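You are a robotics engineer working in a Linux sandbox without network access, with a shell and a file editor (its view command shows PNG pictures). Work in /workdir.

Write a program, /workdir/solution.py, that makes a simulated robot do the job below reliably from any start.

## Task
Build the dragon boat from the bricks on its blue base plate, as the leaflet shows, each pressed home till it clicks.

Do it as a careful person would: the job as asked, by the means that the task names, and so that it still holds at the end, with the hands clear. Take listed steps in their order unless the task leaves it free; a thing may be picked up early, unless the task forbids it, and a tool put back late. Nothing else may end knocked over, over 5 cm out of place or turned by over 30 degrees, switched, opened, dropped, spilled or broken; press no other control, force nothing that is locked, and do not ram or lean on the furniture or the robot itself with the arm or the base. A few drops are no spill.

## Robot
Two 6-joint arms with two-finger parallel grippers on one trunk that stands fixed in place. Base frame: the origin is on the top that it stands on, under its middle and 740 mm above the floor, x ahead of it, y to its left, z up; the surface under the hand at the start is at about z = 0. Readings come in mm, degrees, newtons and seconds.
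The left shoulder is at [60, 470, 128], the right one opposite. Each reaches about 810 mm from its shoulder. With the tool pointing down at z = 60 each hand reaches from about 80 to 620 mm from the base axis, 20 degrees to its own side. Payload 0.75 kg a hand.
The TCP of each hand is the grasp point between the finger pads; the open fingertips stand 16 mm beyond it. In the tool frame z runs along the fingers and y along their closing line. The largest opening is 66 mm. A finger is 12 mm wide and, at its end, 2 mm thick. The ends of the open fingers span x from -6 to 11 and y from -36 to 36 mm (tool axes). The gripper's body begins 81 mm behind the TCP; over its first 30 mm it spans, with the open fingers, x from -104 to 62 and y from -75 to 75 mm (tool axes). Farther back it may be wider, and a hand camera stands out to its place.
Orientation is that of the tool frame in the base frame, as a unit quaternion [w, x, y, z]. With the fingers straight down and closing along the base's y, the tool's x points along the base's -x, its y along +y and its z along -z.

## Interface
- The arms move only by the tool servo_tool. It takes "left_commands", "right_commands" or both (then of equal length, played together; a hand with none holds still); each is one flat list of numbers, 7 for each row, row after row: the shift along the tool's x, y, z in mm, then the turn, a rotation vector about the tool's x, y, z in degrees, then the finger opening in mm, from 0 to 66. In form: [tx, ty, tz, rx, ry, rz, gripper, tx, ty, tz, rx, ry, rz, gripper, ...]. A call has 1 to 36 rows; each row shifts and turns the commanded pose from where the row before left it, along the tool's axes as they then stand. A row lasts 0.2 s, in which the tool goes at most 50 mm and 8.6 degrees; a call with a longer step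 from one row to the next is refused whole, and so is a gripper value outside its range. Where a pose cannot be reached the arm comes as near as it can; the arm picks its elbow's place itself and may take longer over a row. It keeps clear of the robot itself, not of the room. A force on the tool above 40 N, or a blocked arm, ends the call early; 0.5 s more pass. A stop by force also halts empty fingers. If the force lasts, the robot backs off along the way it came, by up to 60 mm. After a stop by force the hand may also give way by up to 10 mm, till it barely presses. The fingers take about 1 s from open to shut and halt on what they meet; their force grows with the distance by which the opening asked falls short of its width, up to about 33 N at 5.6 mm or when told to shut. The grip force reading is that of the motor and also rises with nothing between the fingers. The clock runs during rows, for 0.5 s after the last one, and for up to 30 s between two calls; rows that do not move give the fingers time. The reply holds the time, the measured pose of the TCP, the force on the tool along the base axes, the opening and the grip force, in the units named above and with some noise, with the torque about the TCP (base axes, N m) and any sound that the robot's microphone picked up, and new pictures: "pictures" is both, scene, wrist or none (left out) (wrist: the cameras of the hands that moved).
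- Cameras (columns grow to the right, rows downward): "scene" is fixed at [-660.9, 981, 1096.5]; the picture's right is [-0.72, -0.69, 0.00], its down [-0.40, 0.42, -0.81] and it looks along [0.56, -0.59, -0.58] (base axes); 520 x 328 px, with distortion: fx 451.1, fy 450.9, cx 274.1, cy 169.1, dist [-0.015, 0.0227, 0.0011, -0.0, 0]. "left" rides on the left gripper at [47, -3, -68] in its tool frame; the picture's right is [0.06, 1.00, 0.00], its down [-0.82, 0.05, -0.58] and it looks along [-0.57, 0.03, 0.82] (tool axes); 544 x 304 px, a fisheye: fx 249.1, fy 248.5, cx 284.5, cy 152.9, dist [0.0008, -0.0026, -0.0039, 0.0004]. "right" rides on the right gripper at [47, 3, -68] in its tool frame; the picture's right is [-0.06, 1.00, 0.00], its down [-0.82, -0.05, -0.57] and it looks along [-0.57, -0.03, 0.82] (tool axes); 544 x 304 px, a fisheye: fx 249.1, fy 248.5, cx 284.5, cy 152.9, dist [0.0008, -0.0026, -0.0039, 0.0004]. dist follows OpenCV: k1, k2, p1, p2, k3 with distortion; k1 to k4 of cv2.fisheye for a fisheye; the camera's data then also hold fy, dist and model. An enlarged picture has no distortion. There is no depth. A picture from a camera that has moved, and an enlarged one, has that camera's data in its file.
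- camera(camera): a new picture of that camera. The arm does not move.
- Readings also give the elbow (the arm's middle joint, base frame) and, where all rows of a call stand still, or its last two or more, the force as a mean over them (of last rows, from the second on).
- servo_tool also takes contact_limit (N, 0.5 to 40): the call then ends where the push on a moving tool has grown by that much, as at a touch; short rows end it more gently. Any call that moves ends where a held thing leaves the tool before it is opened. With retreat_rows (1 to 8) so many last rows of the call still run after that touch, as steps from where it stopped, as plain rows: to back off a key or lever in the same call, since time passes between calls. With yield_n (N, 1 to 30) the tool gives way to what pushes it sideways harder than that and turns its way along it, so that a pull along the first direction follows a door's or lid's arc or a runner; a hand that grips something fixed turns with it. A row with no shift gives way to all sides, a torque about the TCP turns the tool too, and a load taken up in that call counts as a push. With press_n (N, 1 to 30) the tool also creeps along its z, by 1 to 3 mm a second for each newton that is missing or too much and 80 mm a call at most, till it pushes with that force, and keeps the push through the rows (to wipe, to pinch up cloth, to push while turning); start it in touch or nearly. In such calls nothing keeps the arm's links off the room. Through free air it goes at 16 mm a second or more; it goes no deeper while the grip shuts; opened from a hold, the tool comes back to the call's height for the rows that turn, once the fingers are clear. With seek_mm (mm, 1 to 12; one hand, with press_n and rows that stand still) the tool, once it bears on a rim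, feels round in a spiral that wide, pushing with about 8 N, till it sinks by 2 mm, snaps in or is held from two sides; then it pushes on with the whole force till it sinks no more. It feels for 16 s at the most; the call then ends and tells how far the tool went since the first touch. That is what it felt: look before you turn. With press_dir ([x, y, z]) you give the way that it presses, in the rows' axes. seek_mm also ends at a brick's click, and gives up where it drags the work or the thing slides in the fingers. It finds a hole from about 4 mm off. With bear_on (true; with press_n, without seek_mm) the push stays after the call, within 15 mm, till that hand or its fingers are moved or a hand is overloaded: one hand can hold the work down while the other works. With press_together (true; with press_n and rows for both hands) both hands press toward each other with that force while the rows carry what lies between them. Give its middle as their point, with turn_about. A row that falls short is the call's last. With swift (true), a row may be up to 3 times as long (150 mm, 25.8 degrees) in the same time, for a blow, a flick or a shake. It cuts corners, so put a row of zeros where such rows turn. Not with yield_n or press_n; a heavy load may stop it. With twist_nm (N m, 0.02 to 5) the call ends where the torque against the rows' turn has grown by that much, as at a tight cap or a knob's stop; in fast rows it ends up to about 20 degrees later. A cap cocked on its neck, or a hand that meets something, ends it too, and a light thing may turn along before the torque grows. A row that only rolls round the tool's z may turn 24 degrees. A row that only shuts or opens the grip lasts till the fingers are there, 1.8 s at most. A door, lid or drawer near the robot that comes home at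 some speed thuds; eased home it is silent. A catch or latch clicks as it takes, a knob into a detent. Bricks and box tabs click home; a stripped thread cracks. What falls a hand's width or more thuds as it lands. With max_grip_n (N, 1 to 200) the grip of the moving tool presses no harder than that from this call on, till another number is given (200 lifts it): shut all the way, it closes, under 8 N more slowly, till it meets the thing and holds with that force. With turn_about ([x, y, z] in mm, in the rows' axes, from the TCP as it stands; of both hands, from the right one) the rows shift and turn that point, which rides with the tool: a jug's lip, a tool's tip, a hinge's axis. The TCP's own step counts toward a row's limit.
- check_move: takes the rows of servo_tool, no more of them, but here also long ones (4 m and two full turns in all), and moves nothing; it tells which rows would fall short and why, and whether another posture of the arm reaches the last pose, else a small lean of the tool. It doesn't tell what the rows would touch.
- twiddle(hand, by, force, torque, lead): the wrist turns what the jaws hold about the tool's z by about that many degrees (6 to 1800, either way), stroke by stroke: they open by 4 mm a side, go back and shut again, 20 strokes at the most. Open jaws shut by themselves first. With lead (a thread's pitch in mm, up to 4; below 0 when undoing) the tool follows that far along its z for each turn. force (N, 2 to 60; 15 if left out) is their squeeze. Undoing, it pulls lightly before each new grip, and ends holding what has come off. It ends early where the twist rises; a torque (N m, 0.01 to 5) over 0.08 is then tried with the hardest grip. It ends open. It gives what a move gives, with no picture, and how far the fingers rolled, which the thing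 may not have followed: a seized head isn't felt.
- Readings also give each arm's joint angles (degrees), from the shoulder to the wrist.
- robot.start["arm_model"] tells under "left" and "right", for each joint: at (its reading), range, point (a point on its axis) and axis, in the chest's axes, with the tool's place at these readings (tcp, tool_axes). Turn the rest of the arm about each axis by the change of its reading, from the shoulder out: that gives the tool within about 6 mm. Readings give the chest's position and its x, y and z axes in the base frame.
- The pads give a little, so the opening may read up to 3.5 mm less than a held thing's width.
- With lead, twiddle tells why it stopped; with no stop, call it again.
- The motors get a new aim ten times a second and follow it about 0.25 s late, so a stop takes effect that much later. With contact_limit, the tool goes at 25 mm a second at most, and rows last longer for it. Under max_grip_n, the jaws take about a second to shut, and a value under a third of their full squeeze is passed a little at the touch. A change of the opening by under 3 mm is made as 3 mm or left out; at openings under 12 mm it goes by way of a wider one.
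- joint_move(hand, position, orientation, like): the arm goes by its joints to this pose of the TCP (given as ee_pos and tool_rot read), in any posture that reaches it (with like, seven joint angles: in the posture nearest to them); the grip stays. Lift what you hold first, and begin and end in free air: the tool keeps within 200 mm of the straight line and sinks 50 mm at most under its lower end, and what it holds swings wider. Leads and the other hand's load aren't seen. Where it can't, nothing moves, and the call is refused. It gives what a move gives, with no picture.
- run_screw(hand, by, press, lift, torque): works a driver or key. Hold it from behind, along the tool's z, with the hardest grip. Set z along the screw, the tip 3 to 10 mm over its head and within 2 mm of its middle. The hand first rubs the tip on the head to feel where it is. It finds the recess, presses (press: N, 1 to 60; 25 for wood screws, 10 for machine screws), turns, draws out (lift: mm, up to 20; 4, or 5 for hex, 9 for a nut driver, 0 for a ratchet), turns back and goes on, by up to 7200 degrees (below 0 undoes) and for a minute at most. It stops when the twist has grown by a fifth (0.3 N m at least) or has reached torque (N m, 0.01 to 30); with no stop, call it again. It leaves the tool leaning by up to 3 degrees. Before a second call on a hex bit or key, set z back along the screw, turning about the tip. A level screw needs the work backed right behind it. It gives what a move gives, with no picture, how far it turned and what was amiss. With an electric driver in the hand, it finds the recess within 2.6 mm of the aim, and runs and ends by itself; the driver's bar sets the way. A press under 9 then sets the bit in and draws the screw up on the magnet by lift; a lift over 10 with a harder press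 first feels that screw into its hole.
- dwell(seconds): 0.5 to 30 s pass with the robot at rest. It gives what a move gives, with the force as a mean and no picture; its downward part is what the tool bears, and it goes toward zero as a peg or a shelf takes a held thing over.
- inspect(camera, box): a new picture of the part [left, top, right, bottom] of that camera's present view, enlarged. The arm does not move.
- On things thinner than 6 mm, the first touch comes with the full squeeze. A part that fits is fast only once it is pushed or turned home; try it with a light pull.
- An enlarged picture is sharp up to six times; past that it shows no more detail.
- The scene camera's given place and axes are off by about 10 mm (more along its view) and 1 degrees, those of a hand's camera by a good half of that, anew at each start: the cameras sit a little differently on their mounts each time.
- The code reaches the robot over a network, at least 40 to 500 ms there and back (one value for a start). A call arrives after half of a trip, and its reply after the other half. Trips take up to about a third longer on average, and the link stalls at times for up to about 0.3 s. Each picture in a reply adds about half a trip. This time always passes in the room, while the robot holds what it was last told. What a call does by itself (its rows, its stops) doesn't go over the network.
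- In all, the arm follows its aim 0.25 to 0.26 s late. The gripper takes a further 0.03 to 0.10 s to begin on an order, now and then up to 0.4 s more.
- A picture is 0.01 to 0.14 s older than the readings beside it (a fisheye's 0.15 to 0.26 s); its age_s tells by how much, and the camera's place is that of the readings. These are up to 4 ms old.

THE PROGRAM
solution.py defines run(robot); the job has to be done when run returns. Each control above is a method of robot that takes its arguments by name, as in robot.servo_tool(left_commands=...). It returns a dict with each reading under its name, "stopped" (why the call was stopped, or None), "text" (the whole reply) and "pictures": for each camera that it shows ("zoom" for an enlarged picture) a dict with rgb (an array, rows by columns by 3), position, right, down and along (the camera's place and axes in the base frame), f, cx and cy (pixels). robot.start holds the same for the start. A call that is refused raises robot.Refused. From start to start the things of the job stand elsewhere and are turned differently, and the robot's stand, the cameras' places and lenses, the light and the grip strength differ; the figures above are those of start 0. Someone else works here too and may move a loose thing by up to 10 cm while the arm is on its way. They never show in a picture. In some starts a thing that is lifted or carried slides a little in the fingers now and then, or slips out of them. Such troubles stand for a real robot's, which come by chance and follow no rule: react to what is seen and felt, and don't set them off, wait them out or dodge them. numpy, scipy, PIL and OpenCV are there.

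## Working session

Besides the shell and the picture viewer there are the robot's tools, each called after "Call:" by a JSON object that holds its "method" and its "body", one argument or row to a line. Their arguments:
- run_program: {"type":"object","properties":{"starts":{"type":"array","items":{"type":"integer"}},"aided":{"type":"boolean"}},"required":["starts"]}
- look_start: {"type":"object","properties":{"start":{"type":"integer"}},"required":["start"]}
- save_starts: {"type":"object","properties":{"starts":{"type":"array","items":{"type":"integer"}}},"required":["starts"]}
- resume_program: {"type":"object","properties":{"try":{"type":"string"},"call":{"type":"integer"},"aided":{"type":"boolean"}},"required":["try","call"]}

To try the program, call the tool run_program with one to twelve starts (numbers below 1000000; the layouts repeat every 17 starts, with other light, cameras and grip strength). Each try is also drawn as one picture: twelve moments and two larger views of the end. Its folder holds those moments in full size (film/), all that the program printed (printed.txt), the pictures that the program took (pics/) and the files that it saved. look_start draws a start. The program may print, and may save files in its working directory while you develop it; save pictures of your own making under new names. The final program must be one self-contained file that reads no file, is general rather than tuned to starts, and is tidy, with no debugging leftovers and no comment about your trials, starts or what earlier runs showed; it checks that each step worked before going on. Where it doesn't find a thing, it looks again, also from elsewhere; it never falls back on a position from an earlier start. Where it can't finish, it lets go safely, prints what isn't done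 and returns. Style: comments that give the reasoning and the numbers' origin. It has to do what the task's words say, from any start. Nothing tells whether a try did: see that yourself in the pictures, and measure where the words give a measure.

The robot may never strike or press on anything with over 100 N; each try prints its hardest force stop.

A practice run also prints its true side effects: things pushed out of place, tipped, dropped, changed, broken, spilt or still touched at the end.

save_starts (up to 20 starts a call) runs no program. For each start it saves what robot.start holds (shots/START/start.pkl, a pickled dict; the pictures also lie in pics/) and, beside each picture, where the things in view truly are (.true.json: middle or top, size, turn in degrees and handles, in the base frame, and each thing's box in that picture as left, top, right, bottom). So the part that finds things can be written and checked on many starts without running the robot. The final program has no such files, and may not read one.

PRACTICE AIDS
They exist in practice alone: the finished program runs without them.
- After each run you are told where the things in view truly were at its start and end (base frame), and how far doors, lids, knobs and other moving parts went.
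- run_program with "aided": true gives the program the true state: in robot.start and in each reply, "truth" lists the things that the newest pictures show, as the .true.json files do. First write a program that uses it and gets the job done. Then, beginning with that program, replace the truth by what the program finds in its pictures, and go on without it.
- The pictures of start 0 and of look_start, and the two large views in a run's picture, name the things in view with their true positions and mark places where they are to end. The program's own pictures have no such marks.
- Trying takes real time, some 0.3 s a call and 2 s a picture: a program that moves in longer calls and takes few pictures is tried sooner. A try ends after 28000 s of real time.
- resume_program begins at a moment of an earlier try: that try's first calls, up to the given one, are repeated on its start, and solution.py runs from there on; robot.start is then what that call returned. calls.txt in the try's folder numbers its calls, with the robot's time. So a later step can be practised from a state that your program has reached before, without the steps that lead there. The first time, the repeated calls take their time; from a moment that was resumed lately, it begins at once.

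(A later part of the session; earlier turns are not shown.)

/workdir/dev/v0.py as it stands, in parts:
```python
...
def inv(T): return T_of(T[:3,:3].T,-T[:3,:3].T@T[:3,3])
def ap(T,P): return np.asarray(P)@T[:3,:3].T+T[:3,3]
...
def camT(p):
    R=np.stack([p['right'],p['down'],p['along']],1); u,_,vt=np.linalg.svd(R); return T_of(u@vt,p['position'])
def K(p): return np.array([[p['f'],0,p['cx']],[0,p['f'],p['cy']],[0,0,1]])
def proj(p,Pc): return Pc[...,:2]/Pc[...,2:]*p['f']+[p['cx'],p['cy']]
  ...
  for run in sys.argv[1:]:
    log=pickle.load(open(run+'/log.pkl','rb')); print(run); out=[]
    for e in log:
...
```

View /workdir/tmp/a.png

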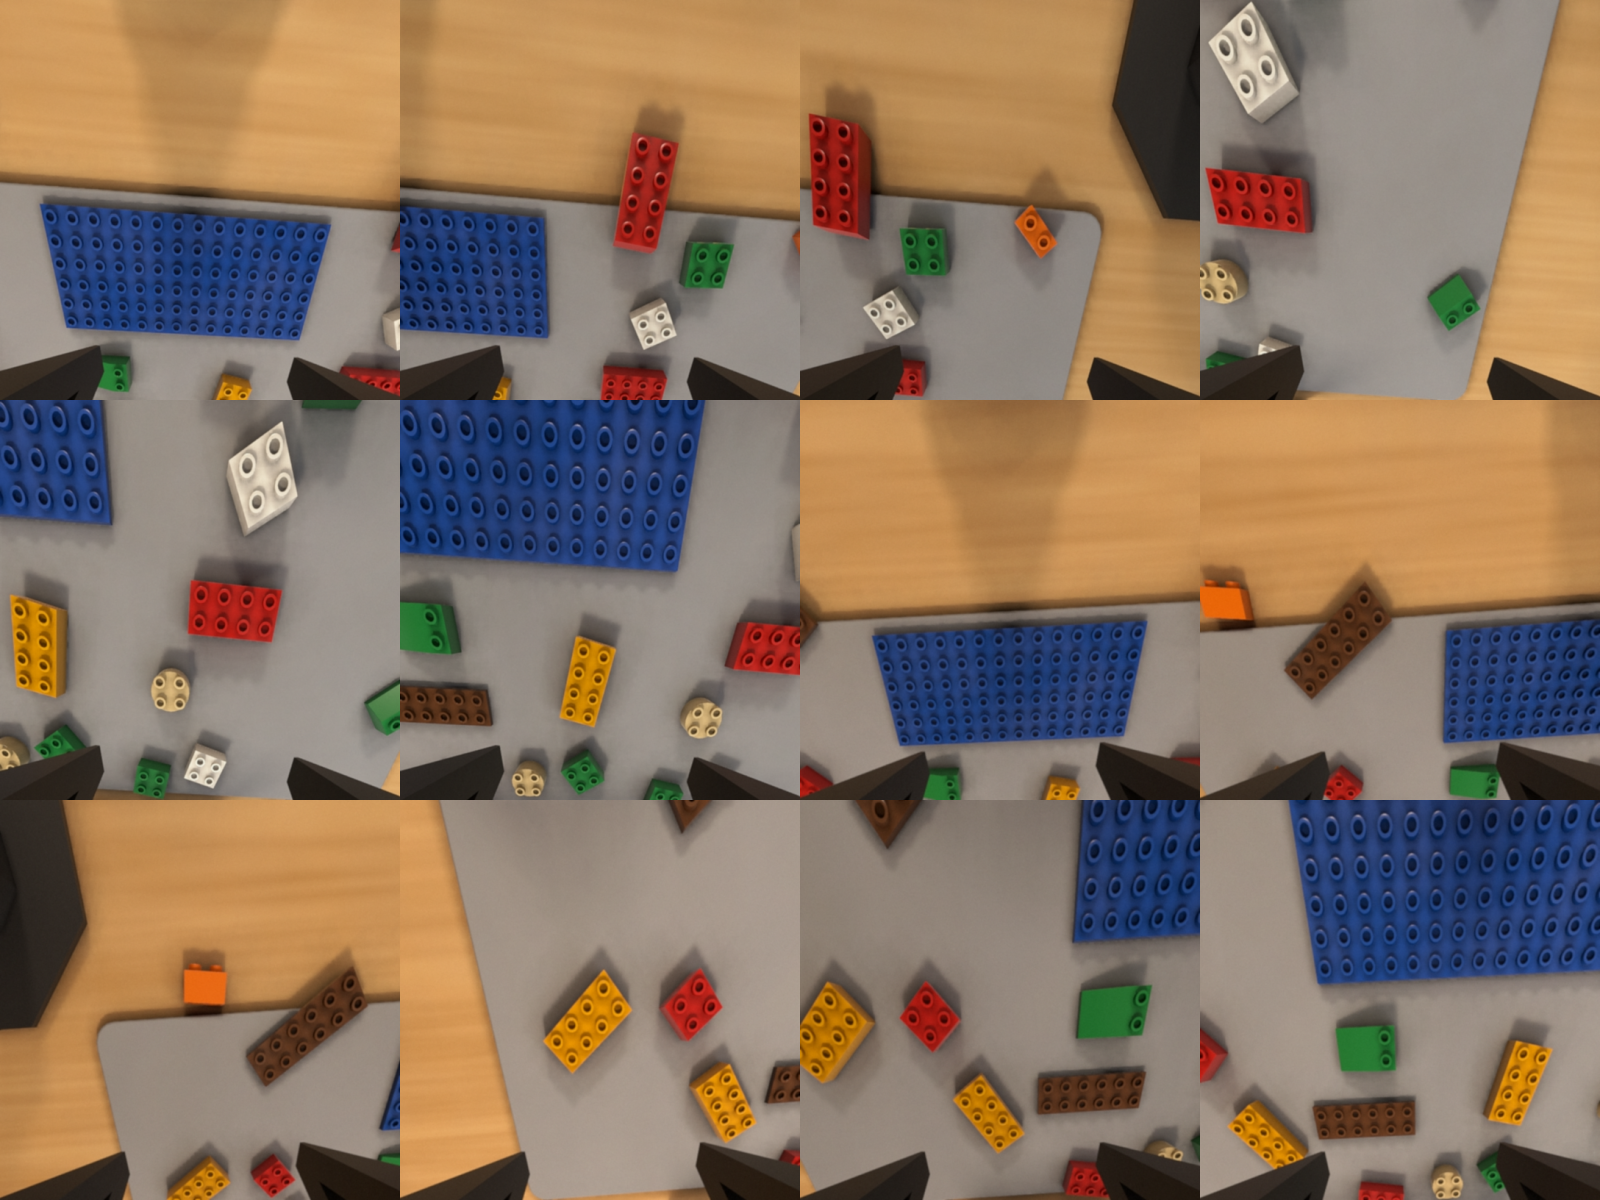

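Call:
{"method": "run_program", "body": {
  "starts": [0,2,3,5,6,10,12,13,14,15,16],
  "aided": true
}}

```text
start 0: the program ran to its end; ended at 50 s after 31 calls; force stops 0; side effects: none; picture: runs/008_start0/film.png
truly, at the start (base frame, mm): blue base plate middle [221.0, -2.0, 14.0], turned 90.0 degrees; red two-by-four brick middle [314.0, 196.0, 21.0], turned 88.0 degrees; red two-by-two brick middle [409.0, -178.0, 21.0], turned 28.0 degrees; red two-by-four brick middle [229.0, 164.0, 21.0], turned 67.0 degrees; yellow two-by-four brick middle [315.0, -221.0, 21.0], turned 87.0 degrees; yellow two-by-four brick middle [379.0, 150.0, 21.0], turned -154.0 degrees; yellow two-by-four brick middle [398.0, -239.0, 21.0], turned 162.0 degrees; brown two-by-six building plate middle [298.0, -334.0, 14.0], turned 147.0 degrees; brown two-by-six building plate middle [374.0, -89.0, 14.0], turned 90.0 degrees; white two-by-two brick middle [270.0, 267.0, 21.0], turned -86.0 degrees; white two-by-two brick middle [403.0, 212.0, 21.0], turned 68.0 degrees; green two-by-two brick middle [354.0, 48.0, 21.0], turned 168.0 degrees; green two-by-two brick middle [427.0, 264.0, 21.0], turned 2.0 degrees; beige round brick middle [425.0, -13.0, 21.0], turned -70.0 degrees; beige round brick middle [449.0, -91.0, 21.0], turned 129.0 degrees; green two-by-two sloped brick middle [297.0, 360.0, 21.0], turned 138.0 degrees
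truly, at the end (base frame, mm): blue base plate middle [221.0, -2.0, 14.0], turned 90.0 degrees; red two-by-four brick middle [314.0, 196.0, 21.0], turned 88.0 degrees; red two-by-two brick middle [409.0, -178.0, 21.0], turned 28.0 degrees; red two-by-four brick middle [229.0, 164.0, 21.0], turned 67.0 degrees; yellow two-by-four brick middle [315.0, -221.0, 21.0], turned 87.0 degrees; yellow two-by-four brick middle [379.0, 150.0, 21.0], turned -154.0 degrees; yellow two-by-four brick middle [398.0, -239.0, 21.0], turned 162.0 degrees; brown two-by-six building plate middle [298.0, -334.0, 14.0], turned 147.0 degrees; brown two-by-six building plate middle [374.0, -89.0, 14.0], turned 90.0 degrees; white two-by-two brick middle [270.0, 267.0, 21.0], turned -86.0 degrees; white two-by-two brick middle [403.0, 212.0, 21.0], turned 68.0 degrees; green two-by-two brick middle [354.0, 48.0, 21.0], turned 168.0 degrees; green two-by-two brick middle [427.0, 264.0, 21.0], turned 2.0 degrees; beige round brick middle [425.0, -13.0, 21.0], turned -70.0 degrees; beige round brick middle [449.0, -91.0, 21.0], turned 129.0 degrees; green two-by-two sloped brick middle [297.0, 360.0, 21.0], turned 138.0 degrees

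start 2: the program ran to its end; ended at 43 s after 31 calls; force stops 0; side effects: none; picture: runs/008_start2/film.png
truly, at the start (base frame, mm): blue base plate middle [221.0, -2.0, 14.0], turned 90.0 degrees; red two-by-four brick middle [314.0, 196.0, 21.0], turned 88.0 degrees; red two-by-two brick middle [455.0, -130.0, 21.0], turned 70.0 degrees; red two-by-four brick middle [349.0, 338.0, 21.0], turned -10.0 degrees; yellow two-by-four brick middle [315.0, -221.0, 21.0], turned 87.0 degrees; yellow two-by-four brick middle [383.0, -115.0, 21.0], turned -80.0 degrees; yellow two-by-four brick middle [266.0, -308.0, 21.0], turned 2.0 degrees; brown two-by-six building plate middle [169.0, -202.0, 14.0], turned 43.0 degrees; brown two-by-six building plate middle [424.0, -45.0, 14.0], turned 180.0 degrees; white two-by-two brick middle [355.0, 267.0, 21.0], turned -89.0 degrees; white two-by-two brick middle [460.0, 12.0, 21.0], turned -165.0 degrees; green two-by-two brick middle [424.0, 75.0, 21.0], turned 103.0 degrees; green two-by-two brick middle [170.0, 218.0, 21.0], turned -164.0 degrees; beige round brick middle [371.0, 151.0, 21.0], turned 91.0 degrees; beige round brick middle [423.0, 145.0, 21.0], turned -33.0 degrees; green two-by-two sloped brick middle [165.0, 279.0, 21.0], turned 67.0 degrees
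truly, at the end (base frame, mm): blue base plate middle [221.0, -2.0, 14.0], turned 90.0 degrees; red two-by-four brick middle [314.0, 196.0, 21.0], turned 88.0 degrees; red two-by-two brick middle [455.0, -130.0, 21.0], turned 70.0 degrees; red two-by-four brick middle [349.0, 338.0, 21.0], turned -10.0 degrees; yellow two-by-four brick middle [315.0, -221.0, 21.0], turned 87.0 degrees; yellow two-by-four brick middle [383.0, -115.0, 21.0], turned -80.0 degrees; yellow two-by-four brick middle [266.0, -308.0, 21.0], turned 2.0 degrees; brown two-by-six building plate middle [169.0, -202.0, 14.0], turned 43.0 degrees; brown two-by-six building plate middle [424.0, -45.0, 14.0], turned 180.0 degrees; white two-by-two brick middle [355.0, 267.0, 21.0], turned -89.0 degrees; white two-by-two brick middle [460.0, 12.0, 21.0], turned -165.0 degrees; green two-by-two brick middle [424.0, 75.0, 21.0], turned 103.0 degrees; green two-by-two brick middle [170.0, 218.0, 21.0], turned -164.0 degrees; beige round brick middle [371.0, 151.0, 21.0], turned 91.0 degrees; beige round brick middle [423.0, 145.0, 21.0], turned -33.0 degrees; green two-by-two sloped brick middle [165.0, 279.0, 21.0], turned 67.0 degrees

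start 3: the program ran to its end; ended at 54 s after 31 calls; force stops 0; side effects: none; picture: runs/008_start3/film.png
truly, at the start (base frame, mm): blue base plate middle [205.0, -5.0, 14.0], turned 91.0 degrees; red two-by-four brick middle [391.0, 193.0, 21.0], turned -4.0 degrees; red two-by-two brick middle [335.0, -214.0, 21.0], turned 170.0 degrees; red two-by-four brick middle [299.0, 362.0, 21.0], turned -35.0 degrees; yellow two-by-four brick middle [425.0, -146.0, 21.0], turned 33.0 degrees; yellow two-by-four brick middle [353.0, 76.0, 21.0], turned -90.0 degrees; yellow two-by-four brick middle [207.0, -174.0, 21.0], turned -78.0 degrees; brown two-by-six building plate middle [175.0, -300.0, 14.0], turned 109.0 degrees; brown two-by-six building plate middle [359.0, -90.0, 14.0], turned 91.0 degrees; white two-by-two brick middle [182.0, 156.0, 21.0], turned 39.0 degrees; white two-by-two brick middle [419.0, 78.0, 21.0], turned 91.0 degrees; green two-by-two brick middle [299.0, 43.0, 21.0], turned 92.0 degrees; green two-by-two brick middle [391.0, 262.0, 21.0], turned 105.0 degrees; beige round brick middle [346.0, -8.0, 21.0], turned 24.0 degrees; beige round brick middle [405.0, 131.0, 21.0], turned -73.0 degrees; green two-by-two sloped brick middle [238.0, 229.0, 21.0], turned 161.0 degrees
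truly, at the end (base frame, mm): blue base plate middle [205.0, -5.0, 14.0], turned 91.0 degrees; red two-by-four brick middle [391.0, 193.0, 21.0], turned -4.0 degrees; red two-by-two brick middle [335.0, -214.0, 21.0], turned 170.0 degrees; red two-by-four brick middle [299.0, 362.0, 21.0], turned -35.0 degrees; yellow two-by-four brick middle [425.0, -146.0, 21.0], turned 33.0 degrees; yellow two-by-four brick middle [353.0, 76.0, 21.0], turned -90.0 degrees; yellow two-by-four brick middle [207.0, -174.0, 21.0], turned -78.0 degrees; brown two-by-six building plate middle [175.0, -300.0, 14.0], turned 109.0 degrees; brown two-by-six building plate middle [359.0, -90.0, 14.0], turned 91.0 degrees; white two-by-two brick middle [182.0, 156.0, 21.0], turned 39.0 degrees; white two-by-two brick middle [419.0, 78.0, 21.0], turned 91.0 degrees; green two-by-two brick middle [299.0, 43.0, 21.0], turned 92.0 degrees; green two-by-two brick middle [391.0, 262.0, 21.0], turned 105.0 degrees; beige round brick middle [346.0, -8.0, 21.0], turned 24.0 degrees; beige round brick middle [405.0, 131.0, 21.0], turned -73.0 degrees; green two-by-two sloped brick middle [238.0, 229.0, 21.0], turned 161.0 degrees

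start 5: the program ran to its end; ended at 46 s after 31 calls; force stops 0; side effects: none; picture: runs/008_start5/film.png
truly, at the start (base frame, mm): blue base plate middle [211.0, 8.0, 14.0], turned 89.0 degrees; red two-by-four brick middle [297.0, 224.0, 21.0], turned -162.0 degrees; red two-by-two brick middle [298.0, -118.0, 21.0], turned 60.0 degrees; red two-by-four brick middle [203.0, 184.0, 21.0], turned -90.0 degrees; yellow two-by-four brick middle [299.0, -214.0, 21.0], turned 85.0 degrees; yellow two-by-four brick middle [309.0, -58.0, 21.0], turned 163.0 degrees; yellow two-by-four brick middle [362.0, -263.0, 21.0], turned -88.0 degrees; brown two-by-six building plate middle [193.0, -204.0, 14.0], turned -25.0 degrees; brown two-by-six building plate middle [426.0, -89.0, 14.0], turned 52.0 degrees; white two-by-two brick middle [268.0, 324.0, 21.0], turned 62.0 degrees; white two-by-two brick middle [421.0, 136.0, 21.0], turned -177.0 degrees; green two-by-two brick middle [342.0, 34.0, 21.0], turned -87.0 degrees; green two-by-two brick middle [357.0, 285.0, 21.0], turned -15.0 degrees; beige round brick middle [445.0, 195.0, 21.0], turned -133.0 degrees; beige round brick middle [418.0, -1.0, 21.0], turned -74.0 degrees; green two-by-two sloped brick middle [447.0, 315.0, 21.0], turned -100.0 degrees
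truly, at the end (base frame, mm): blue base plate middle [211.0, 8.0, 14.0], turned 89.0 degrees; red two-by-four brick middle [297.0, 224.0, 21.0], turned -162.0 degrees; red two-by-two brick middle [298.0, -118.0, 21.0], turned 60.0 degrees; red two-by-four brick middle [203.0, 184.0, 21.0], turned -90.0 degrees; yellow two-by-four brick middle [299.0, -214.0, 21.0], turned 85.0 degrees; yellow two-by-four brick middle [309.0, -58.0, 21.0], turned 163.0 degrees; yellow two-by-four brick middle [362.0, -263.0, 21.0], turned -88.0 degrees; brown two-by-six building plate middle [193.0, -204.0, 14.0], turned -25.0 degrees; brown two-by-six building plate middle [426.0, -89.0, 14.0], turned 52.0 degrees; white two-by-two brick middle [268.0, 324.0, 21.0], turned 62.0 degrees; white two-by-two brick middle [421.0, 136.0, 21.0], turned -177.0 degrees; green two-by-two brick middle [342.0, 34.0, 21.0], turned -87.0 degrees; green two-by-two brick middle [357.0, 285.0, 21.0], turned -15.0 degrees; beige round brick middle [445.0, 195.0, 21.0], turned -133.0 degrees; beige round brick middle [418.0, -1.0, 21.0], turned -74.0 degrees; green two-by-two sloped brick middle [447.0, 315.0, 21.0], turned -100.0 degrees

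start 6: the program ran to its end; ended at 42 s after 31 calls; force stops 0; side effects: none; picture: runs/008_start6/film.png
truly, at the start (base frame, mm): blue base plate middle [194.0, 34.0, 14.0], turned 87.0 degrees; red two-by-four brick middle [314.0, 196.0, 21.0], turned 88.0 degrees; red two-by-two brick middle [311.0, -151.0, 21.0], turned 92.0 degrees; red two-by-four brick middle [257.0, 195.0, 21.0], turned -88.0 degrees; yellow two-by-four brick middle [423.0, -194.0, 21.0], turned 148.0 degrees; yellow two-by-four brick middle [436.0, -18.0, 21.0], turned -61.0 degrees; yellow two-by-four brick middle [295.0, -288.0, 21.0], turned -80.0 degrees; brown two-by-six building plate middle [170.0, -153.0, 14.0], turned 51.0 degrees; brown two-by-six building plate middle [374.0, -89.0, 14.0], turned 90.0 degrees; white two-by-two brick middle [327.0, 367.0, 21.0], turned -16.0 degrees; white two-by-two brick middle [374.0, 212.0, 21.0], turned 89.0 degrees; green two-by-two brick middle [426.0, 62.0, 21.0], turned 138.0 degrees; green two-by-two brick middle [214.0, 324.0, 21.0], turned -137.0 degrees; beige round brick middle [371.0, 151.0, 21.0], turned 91.0 degrees; beige round brick middle [450.0, 171.0, 21.0], turned 92.0 degrees; green two-by-two sloped brick middle [431.0, 226.0, 21.0], turned -163.0 degrees
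truly, at the end (base frame, mm): blue base plate middle [194.0, 34.0, 14.0], turned 87.0 degrees; red two-by-four brick middle [314.0, 196.0, 21.0], turned 88.0 degrees; red two-by-two brick middle [311.0, -151.0, 21.0], turned 92.0 degrees; red two-by-four brick middle [257.0, 195.0, 21.0], turned -88.0 degrees; yellow two-by-four brick middle [423.0, -194.0, 21.0], turned 148.0 degrees; yellow two-by-four brick middle [436.0, -18.0, 21.0], turned -61.0 degrees; yellow two-by-four brick middle [295.0, -288.0, 21.0], turned -80.0 degrees; brown two-by-six building plate middle [170.0, -153.0, 14.0], turned 51.0 degrees; brown two-by-six building plate middle [374.0, -89.0, 14.0], turned 90.0 degrees; white two-by-two brick middle [327.0, 367.0, 21.0], turned -16.0 degrees; white two-by-two brick middle [374.0, 212.0, 21.0], turned 89.0 degrees; green two-by-two brick middle [426.0, 62.0, 21.0], turned 138.0 degrees; green two-by-two brick middle [214.0, 324.0, 21.0], turned -137.0 degrees; beige round brick middle [371.0, 151.0, 21.0], turned 91.0 degrees; beige round brick middle [450.0, 171.0, 21.0], turned 92.0 degrees; green two-by-two sloped brick middle [431.0, 226.0, 21.0], turned -163.0 degrees

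start 10: the program ran to its end; ended at 44 s after 31 calls; force stops 0; side effects: none; picture: runs/008_start10/film.png
truly, at the start (base frame, mm): blue base plate middle [221.0, -2.0, 14.0], turned 90.0 degrees; red two-by-four brick middle [314.0, 196.0, 21.0], turned 88.0 degrees; red two-by-two brick middle [326.0, -202.0, 21.0], turned 88.0 degrees; red two-by-four brick middle [213.0, 271.0, 21.0], turned -75.0 degrees; yellow two-by-four brick middle [411.0, -204.0, 21.0], turned -127.0 degrees; yellow two-by-four brick middle [431.0, -1.0, 21.0], turned -99.0 degrees; yellow two-by-four brick middle [226.0, -336.0, 21.0], turned -40.0 degrees; brown two-by-six building plate middle [153.0, -241.0, 13.0], turned 136.0 degrees; brown two-by-six building plate middle [374.0, -89.0, 14.0], turned 90.0 degrees; white two-by-two brick middle [189.0, 153.0, 21.0], turned -180.0 degrees; white two-by-two brick middle [374.0, 212.0, 21.0], turned 89.0 degrees; green two-by-two brick middle [446.0, 217.0, 21.0], turned 5.0 degrees; green two-by-two brick middle [188.0, 360.0, 21.0], turned 141.0 degrees; beige round brick middle [444.0, -97.0, 21.0], turned 74.0 degrees; beige round brick middle [367.0, 153.0, 21.0], turned -101.0 degrees; green two-by-two sloped brick middle [309.0, 313.0, 21.0], turned -64.0 degrees
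truly, at the end (base frame, mm): blue base plate middle [221.0, -2.0, 14.0], turned 90.0 degrees; red two-by-four brick middle [314.0, 196.0, 21.0], turned 88.0 degrees; red two-by-two brick middle [326.0, -202.0, 21.0], turned 88.0 degrees; red two-by-four brick middle [213.0, 271.0, 21.0], turned -75.0 degrees; yellow two-by-four brick middle [411.0, -204.0, 21.0], turned -127.0 degrees; yellow two-by-four brick middle [431.0, -1.0, 21.0], turned -99.0 degrees; yellow two-by-four brick middle [226.0, -336.0, 21.0], turned -40.0 degrees; brown two-by-six building plate middle [153.0, -241.0, 13.0], turned 136.0 degrees; brown two-by-six building plate middle [374.0, -89.0, 14.0], turned 90.0 degrees; white two-by-two brick middle [189.0, 153.0, 21.0], turned -180.0 degrees; white two-by-two brick middle [374.0, 212.0, 21.0], turned 89.0 degrees; green two-by-two brick middle [446.0, 217.0, 21.0], turned 5.0 degrees; green two-by-two brick middle [188.0, 360.0, 21.0], turned 141.0 degrees; beige round brick middle [444.0, -97.0, 21.0], turned 74.0 degrees; beige round brick middle [367.0, 153.0, 21.0], turned -101.0 degrees; green two-by-two sloped brick middle [309.0, 313.0, 21.0], turned -64.0 degrees

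start 12: the program ran to its end; ended at 45 s after 31 calls; force stops 0; side effects: none; picture: runs/008_start12/film.png
truly, at the start (base frame, mm): blue base plate middle [204.0, 7.0, 14.0], turned 88.0 degrees; red two-by-four brick middle [426.0, 140.0, 21.0], turned -133.0 degrees; red two-by-two brick middle [421.0, -30.0, 21.0], turned -99.0 degrees; red two-by-four brick middle [236.0, 164.0, 21.0], turned 92.0 degrees; yellow two-by-four brick middle [319.0, -185.0, 21.0], turned 92.0 degrees; yellow two-by-four brick middle [421.0, 27.0, 21.0], turned -165.0 degrees; yellow two-by-four brick middle [245.0, -196.0, 21.0], turned -174.0 degrees; brown two-by-six building plate middle [160.0, -238.0, 14.0], turned 60.0 degrees; brown two-by-six building plate middle [354.0, -86.0, 14.0], turned 88.0 degrees; white two-by-two brick middle [325.0, 319.0, 21.0], turned 170.0 degrees; white two-by-two brick middle [364.0, 216.0, 21.0], turned 87.0 degrees; green two-by-two brick middle [300.0, 50.0, 21.0], turned 89.0 degrees; green two-by-two brick middle [183.0, 188.0, 21.0], turned 134.0 degrees; beige round brick middle [306.0, 177.0, 21.0], turned 112.0 degrees; beige round brick middle [438.0, -103.0, 21.0], turned 60.0 degrees; green two-by-two sloped brick middle [433.0, 267.0, 21.0], turned 153.0 degrees
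truly, at the end (base frame, mm): blue base plate middle [204.0, 7.0, 14.0], turned 88.0 degrees; red two-by-four brick middle [426.0, 140.0, 21.0], turned -133.0 degrees; red two-by-two brick middle [421.0, -30.0, 21.0], turned -99.0 degrees; red two-by-four brick middle [236.0, 164.0, 21.0], turned 92.0 degrees; yellow two-by-four brick middle [319.0, -185.0, 21.0], turned 92.0 degrees; yellow two-by-four brick middle [421.0, 27.0, 21.0], turned -165.0 degrees; yellow two-by-four brick middle [245.0, -196.0, 21.0], turned -174.0 degrees; brown two-by-six building plate middle [160.0, -238.0, 14.0], turned 60.0 degrees; brown two-by-six building plate middle [354.0, -86.0, 14.0], turned 88.0 degrees; white two-by-two brick middle [325.0, 319.0, 21.0], turned 170.0 degrees; white two-by-two brick middle [364.0, 216.0, 21.0], turned 87.0 degrees; green two-by-two brick middle [300.0, 50.0, 21.0], turned 89.0 degrees; green two-by-two brick middle [183.0, 188.0, 21.0], turned 134.0 degrees; beige round brick middle [306.0, 177.0, 21.0], turned 112.0 degrees; beige round brick middle [438.0, -103.0, 21.0], turned 60.0 degrees; green two-by-two sloped brick middle [433.0, 267.0, 21.0], turned 153.0 degrees

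start 13: the program ran to its end; ended at 42 s after 31 calls; force stops 0; side effects: none; picture: runs/008_start13/film.png
truly, at the start (base frame, mm): blue base plate middle [221.0, -2.0, 14.0], turned 90.0 degrees; red two-by-four brick middle [437.0, 216.0, 21.0], turned -59.0 degrees; red two-by-two brick middle [426.0, -200.0, 21.0], turned 178.0 degrees; red two-by-four brick middle [149.0, 181.0, 18.0], turned 126.0 degrees; yellow two-by-four brick middle [303.0, -165.0, 21.0], turned -170.0 degrees; yellow two-by-four brick middle [442.0, 128.0, 21.0], turned -104.0 degrees; yellow two-by-four brick middle [245.0, -295.0, 21.0], turned 175.0 degrees; brown two-by-six building plate middle [351.0, -286.0, 14.0], turned -5.0 degrees; brown two-by-six building plate middle [374.0, -89.0, 14.0], turned 90.0 degrees; white two-by-two brick middle [426.0, 289.0, 21.0], turned -125.0 degrees; white two-by-two brick middle [382.0, 93.0, 21.0], turned 63.0 degrees; green two-by-two brick middle [309.0, -4.0, 21.0], turned -22.0 degrees; green two-by-two brick middle [260.0, 167.0, 21.0], turned -22.0 degrees; beige round brick middle [371.0, 151.0, 21.0], turned 91.0 degrees; beige round brick middle [460.0, -108.0, 21.0], turned -92.0 degrees; green two-by-two sloped brick middle [194.0, 267.0, 21.0], turned -79.0 degrees
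truly, at the end (base frame, mm): blue base plate middle [221.0, -2.0, 14.0], turned 90.0 degrees; red two-by-four brick middle [437.0, 216.0, 21.0], turned -59.0 degrees; red two-by-two brick middle [426.0, -200.0, 21.0], turned 178.0 degrees; red two-by-four brick middle [149.0, 181.0, 18.0], turned 126.0 degrees; yellow two-by-four brick middle [303.0, -165.0, 21.0], turned -170.0 degrees; yellow two-by-four brick middle [442.0, 128.0, 21.0], turned -104.0 degrees; yellow two-by-four brick middle [245.0, -295.0, 21.0], turned 175.0 degrees; brown two-by-six building plate middle [351.0, -286.0, 14.0], turned -5.0 degrees; brown two-by-six building plate middle [374.0, -89.0, 14.0], turned 90.0 degrees; white two-by-two brick middle [426.0, 289.0, 21.0], turned -125.0 degrees; white two-by-two brick middle [382.0, 93.0, 21.0], turned 63.0 degrees; green two-by-two brick middle [309.0, -4.0, 21.0], turned -22.0 degrees; green two-by-two brick middle [260.0, 167.0, 21.0], turned -22.0 degrees; beige round brick middle [371.0, 151.0, 21.0], turned 91.0 degrees; beige round brick middle [460.0, -108.0, 21.0], turned -92.0 degrees; green two-by-two sloped brick middle [194.0, 267.0, 21.0], turned -79.0 degrees

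start 14: the program ran to its end; ended at 46 s after 31 calls; force stops 0; side effects: none; picture: runs/008_start14/film.png
truly, at the start (base frame, mm): blue base plate middle [221.0, -2.0, 14.0], turned 90.0 degrees; red two-by-four brick middle [445.0, 46.0, 21.0], turned -129.0 degrees; red two-by-two brick middle [311.0, -151.0, 21.0], turned 92.0 degrees; red two-by-four brick middle [145.0, 203.0, 17.0], turned -82.0 degrees; yellow two-by-four brick middle [315.0, -221.0, 21.0], turned 87.0 degrees; yellow two-by-four brick middle [297.0, 164.0, 21.0], turned 128.0 degrees; yellow two-by-four brick middle [244.0, -309.0, 21.0], turned -166.0 degrees; brown two-by-six building plate middle [162.0, -186.0, 14.0], turned 159.0 degrees; brown two-by-six building plate middle [374.0, -89.0, 14.0], turned 90.0 degrees; white two-by-two brick middle [444.0, 275.0, 21.0], turned -157.0 degrees; white two-by-two brick middle [374.0, 212.0, 21.0], turned 89.0 degrees; green two-by-two brick middle [426.0, 155.0, 21.0], turned -157.0 degrees; green two-by-two brick middle [367.0, 347.0, 21.0], turned -11.0 degrees; beige round brick middle [441.0, -49.0, 21.0], turned -98.0 degrees; beige round brick middle [417.0, -178.0, 21.0], turned 52.0 degrees; green two-by-two sloped brick middle [222.0, 252.0, 21.0], turned -77.0 degrees
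truly, at the end (base frame, mm): blue base plate middle [221.0, -2.0, 14.0], turned 90.0 degrees; red two-by-four brick middle [445.0, 46.0, 21.0], turned -129.0 degrees; red two-by-two brick middle [311.0, -151.0, 21.0], turned 92.0 degrees; red two-by-four brick middle [145.0, 203.0, 17.0], turned -82.0 degrees; yellow two-by-four brick middle [315.0, -221.0, 21.0], turned 87.0 degrees; yellow two-by-four brick middle [297.0, 164.0, 21.0], turned 128.0 degrees; yellow two-by-four brick middle [244.0, -309.0, 21.0], turned -166.0 degrees; brown two-by-six building plate middle [162.0, -186.0, 14.0], turned 159.0 degrees; brown two-by-six building plate middle [374.0, -89.0, 14.0], turned 90.0 degrees; white two-by-two brick middle [444.0, 275.0, 21.0], turned -157.0 degrees; white two-by-two brick middle [374.0, 212.0, 21.0], turned 89.0 degrees; green two-by-two brick middle [426.0, 155.0, 21.0], turned -157.0 degrees; green two-by-two brick middle [367.0, 347.0, 21.0], turned -11.0 degrees; beige round brick middle [441.0, -49.0, 21.0], turned -98.0 degrees; beige round brick middle [417.0, -178.0, 21.0], turned 52.0 degrees; green two-by-two sloped brick middle [222.0, 252.0, 21.0], turned -77.0 degrees

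start 15: the program ran to its end; ended at 49 s after 31 calls; force stops 0; side effects: none; picture: runs/008_start15/film.png
truly, at the start (base frame, mm): blue base plate middle [214.0, 2.0, 14.0], turned 89.0 degrees; red two-by-four brick middle [337.0, 202.0, 21.0], turned 99.0 degrees; red two-by-two brick middle [304.0, -66.0, 21.0], turned -46.0 degrees; red two-by-four brick middle [168.0, 346.0, 21.0], turned -7.0 degrees; yellow two-by-four brick middle [315.0, -204.0, 21.0], turned 78.0 degrees; yellow two-by-four brick middle [371.0, 23.0, 21.0], turned 55.0 degrees; yellow two-by-four brick middle [209.0, -300.0, 21.0], turned -68.0 degrees; brown two-by-six building plate middle [152.0, -189.0, 14.0], turned 39.0 degrees; brown two-by-six building plate middle [400.0, -216.0, 14.0], turned 4.0 degrees; white two-by-two brick middle [429.0, 239.0, 21.0], turned 174.0 degrees; white two-by-two brick middle [421.0, 106.0, 21.0], turned -119.0 degrees; green two-by-two brick middle [439.0, -8.0, 21.0], turned 74.0 degrees; green two-by-two brick middle [239.0, 329.0, 21.0], turned 106.0 degrees; beige round brick middle [395.0, 185.0, 21.0], turned 152.0 degrees; beige round brick middle [375.0, -89.0, 21.0], turned 140.0 degrees; green two-by-two sloped brick middle [339.0, 349.0, 21.0], turned 127.0 degrees
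truly, at the end (base frame, mm): blue base plate middle [214.0, 2.0, 14.0], turned 89.0 degrees; red two-by-four brick middle [337.0, 202.0, 21.0], turned 99.0 degrees; red two-by-two brick middle [304.0, -66.0, 21.0], turned -46.0 degrees; red two-by-four brick middle [168.0, 346.0, 21.0], turned -7.0 degrees; yellow two-by-four brick middle [315.0, -204.0, 21.0], turned 78.0 degrees; yellow two-by-four brick middle [371.0, 23.0, 21.0], turned 55.0 degrees; yellow two-by-four brick middle [209.0, -300.0, 21.0], turned -68.0 degrees; brown two-by-six building plate middle [152.0, -189.0, 14.0], turned 39.0 degrees; brown two-by-six building plate middle [400.0, -216.0, 14.0], turned 4.0 degrees; white two-by-two brick middle [429.0, 239.0, 21.0], turned 174.0 degrees; white two-by-two brick middle [421.0, 106.0, 21.0], turned -119.0 degrees; green two-by-two brick middle [439.0, -8.0, 21.0], turned 74.0 degrees; green two-by-two brick middle [239.0, 329.0, 21.0], turned 106.0 degrees; beige round brick middle [395.0, 185.0, 21.0], turned 152.0 degrees; beige round brick middle [375.0, -89.0, 21.0], turned 140.0 degrees; green two-by-two sloped brick middle [339.0, 349.0, 21.0], turned 127.0 degrees

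start 16: the program ran to its end; ended at 42 s after 31 calls; force stops 0; side effects: none; picture: runs/008_start16/film.png
truly, at the start (base frame, mm): blue base plate middle [159.0, -115.0, 14.0], turned -98.0 degrees; red two-by-four brick middle [340.0, 128.0, 21.0], turned -173.0 degrees; red two-by-two brick middle [422.0, -27.0, 21.0], turned -73.0 degrees; red two-by-four brick middle [222.0, 116.0, 21.0], turned 62.0 degrees; yellow two-by-four brick middle [438.0, -164.0, 21.0], turned 56.0 degrees; yellow two-by-four brick middle [371.0, 26.0, 21.0], turned -91.0 degrees; yellow two-by-four brick middle [378.0, -326.0, 21.0], turned -173.0 degrees; brown two-by-six building plate middle [172.0, -309.0, 14.0], turned 34.0 degrees; brown two-by-six building plate middle [374.0, -139.0, 14.0], turned 90.0 degrees; white two-by-two brick middle [223.0, 308.0, 21.0], turned -48.0 degrees; white two-by-two brick middle [410.0, 158.0, 21.0], turned 119.0 degrees; green two-by-two brick middle [316.0, -5.0, 21.0], turned 91.0 degrees; green two-by-two brick middle [151.0, 213.0, 18.0], turned 120.0 degrees; beige round brick middle [319.0, -70.0, 21.0], turned 38.0 degrees; beige round brick middle [427.0, 93.0, 21.0], turned 23.0 degrees; green two-by-two sloped brick middle [152.0, 136.0, 18.0], turned 118.0 degrees
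truly, at the end (base frame, mm): blue base plate middle [159.0, -115.0, 14.0], turned -98.0 degrees; red two-by-four brick middle [340.0, 128.0, 21.0], turned -173.0 degrees; red two-by-two brick middle [422.0, -27.0, 21.0], turned -73.0 degrees; red two-by-four brick middle [222.0, 116.0, 21.0], turned 62.0 degrees; yellow two-by-four brick middle [438.0, -164.0, 21.0], turned 56.0 degrees; yellow two-by-four brick middle [371.0, 26.0, 21.0], turned -91.0 degrees; yellow two-by-four brick middle [378.0, -326.0, 21.0], turned -173.0 degrees; brown two-by-six building plate middle [172.0, -309.0, 14.0], turned 34.0 degrees; brown two-by-six building plate middle [374.0, -139.0, 14.0], turned 90.0 degrees; white two-by-two brick middle [223.0, 308.0, 21.0], turned -48.0 degrees; white two-by-two brick middle [410.0, 158.0, 21.0], turned 119.0 degrees; green two-by-two brick middle [316.0, -5.0, 21.0], turned 91.0 degrees; green two-by-two brick middle [151.0, 213.0, 18.0], turned 120.0 degrees; beige round brick middle [319.0, -70.0, 21.0], turned 38.0 degrees; beige round brick middle [427.0, 93.0, 21.0], turned 23.0 degrees; green two-by-two sloped brick middle [152.0, 136.0, 18.0], turned 118.0 degrees
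```

```bash
cd /workdir; cat > tmp/t.py <<'EOF'
import sys,pickle,glob; sys.path.insert(0,'dev')
from v0 import *
outs=[]
for s in range(17):
    run=glob.glob(f'runs/00[78]_start{s}')[0]
    log=pickle.load(open(run+'/log.pkl','rb'))
    sc=0.58; W,H=int(920*sc),int(480*sc); best=np.full((H,W),1e9); out=np.zeros((H,W,3),np.uint8)
    yy,xx=np.mgrid[:H,:W]; P=np.stack([520-yy/sc,460-xx/sc,np.full((H,W),20)],-1)
    for e in log:
        if e['tag']!='survey': continue
        p=e['pic']; Pc=ap(inv(camT(p)),P); uv=proj(p,Pc).astype(np.float32)
        ok=(Pc[...,2]>0)&(uv>0).all(-1)&(uv<543).all(-1)&((uv[...,1]<460)|(abs(uv[...,0]-272)<100))
        d=np.where(ok,np.linalg.norm(P[...,:2]-p['position'][:2]-[40,0],axis=-1),1e10)
        im=cv2.remap(cv2.GaussianBlur(p['rgb'],(0,0),1),uv[...,0],uv[...,1],cv2.INTER_LINEAR)
        out[d<best]=im[d<best]; best=np.minimum(best,d)
    out=out[...,::-1].copy(); cv2.putText(out,str(s),(5,25),0,0.9,(255,255,255),2); outs.append(out)
outs.append(out*0)
cv2.imwrite('tmp/a.png',np.vstack([np.hstack(outs[k:k+3]) for k in range(0,18,3)]))
EOF
python3 tmp/t.py
```

```text
(no output)
```

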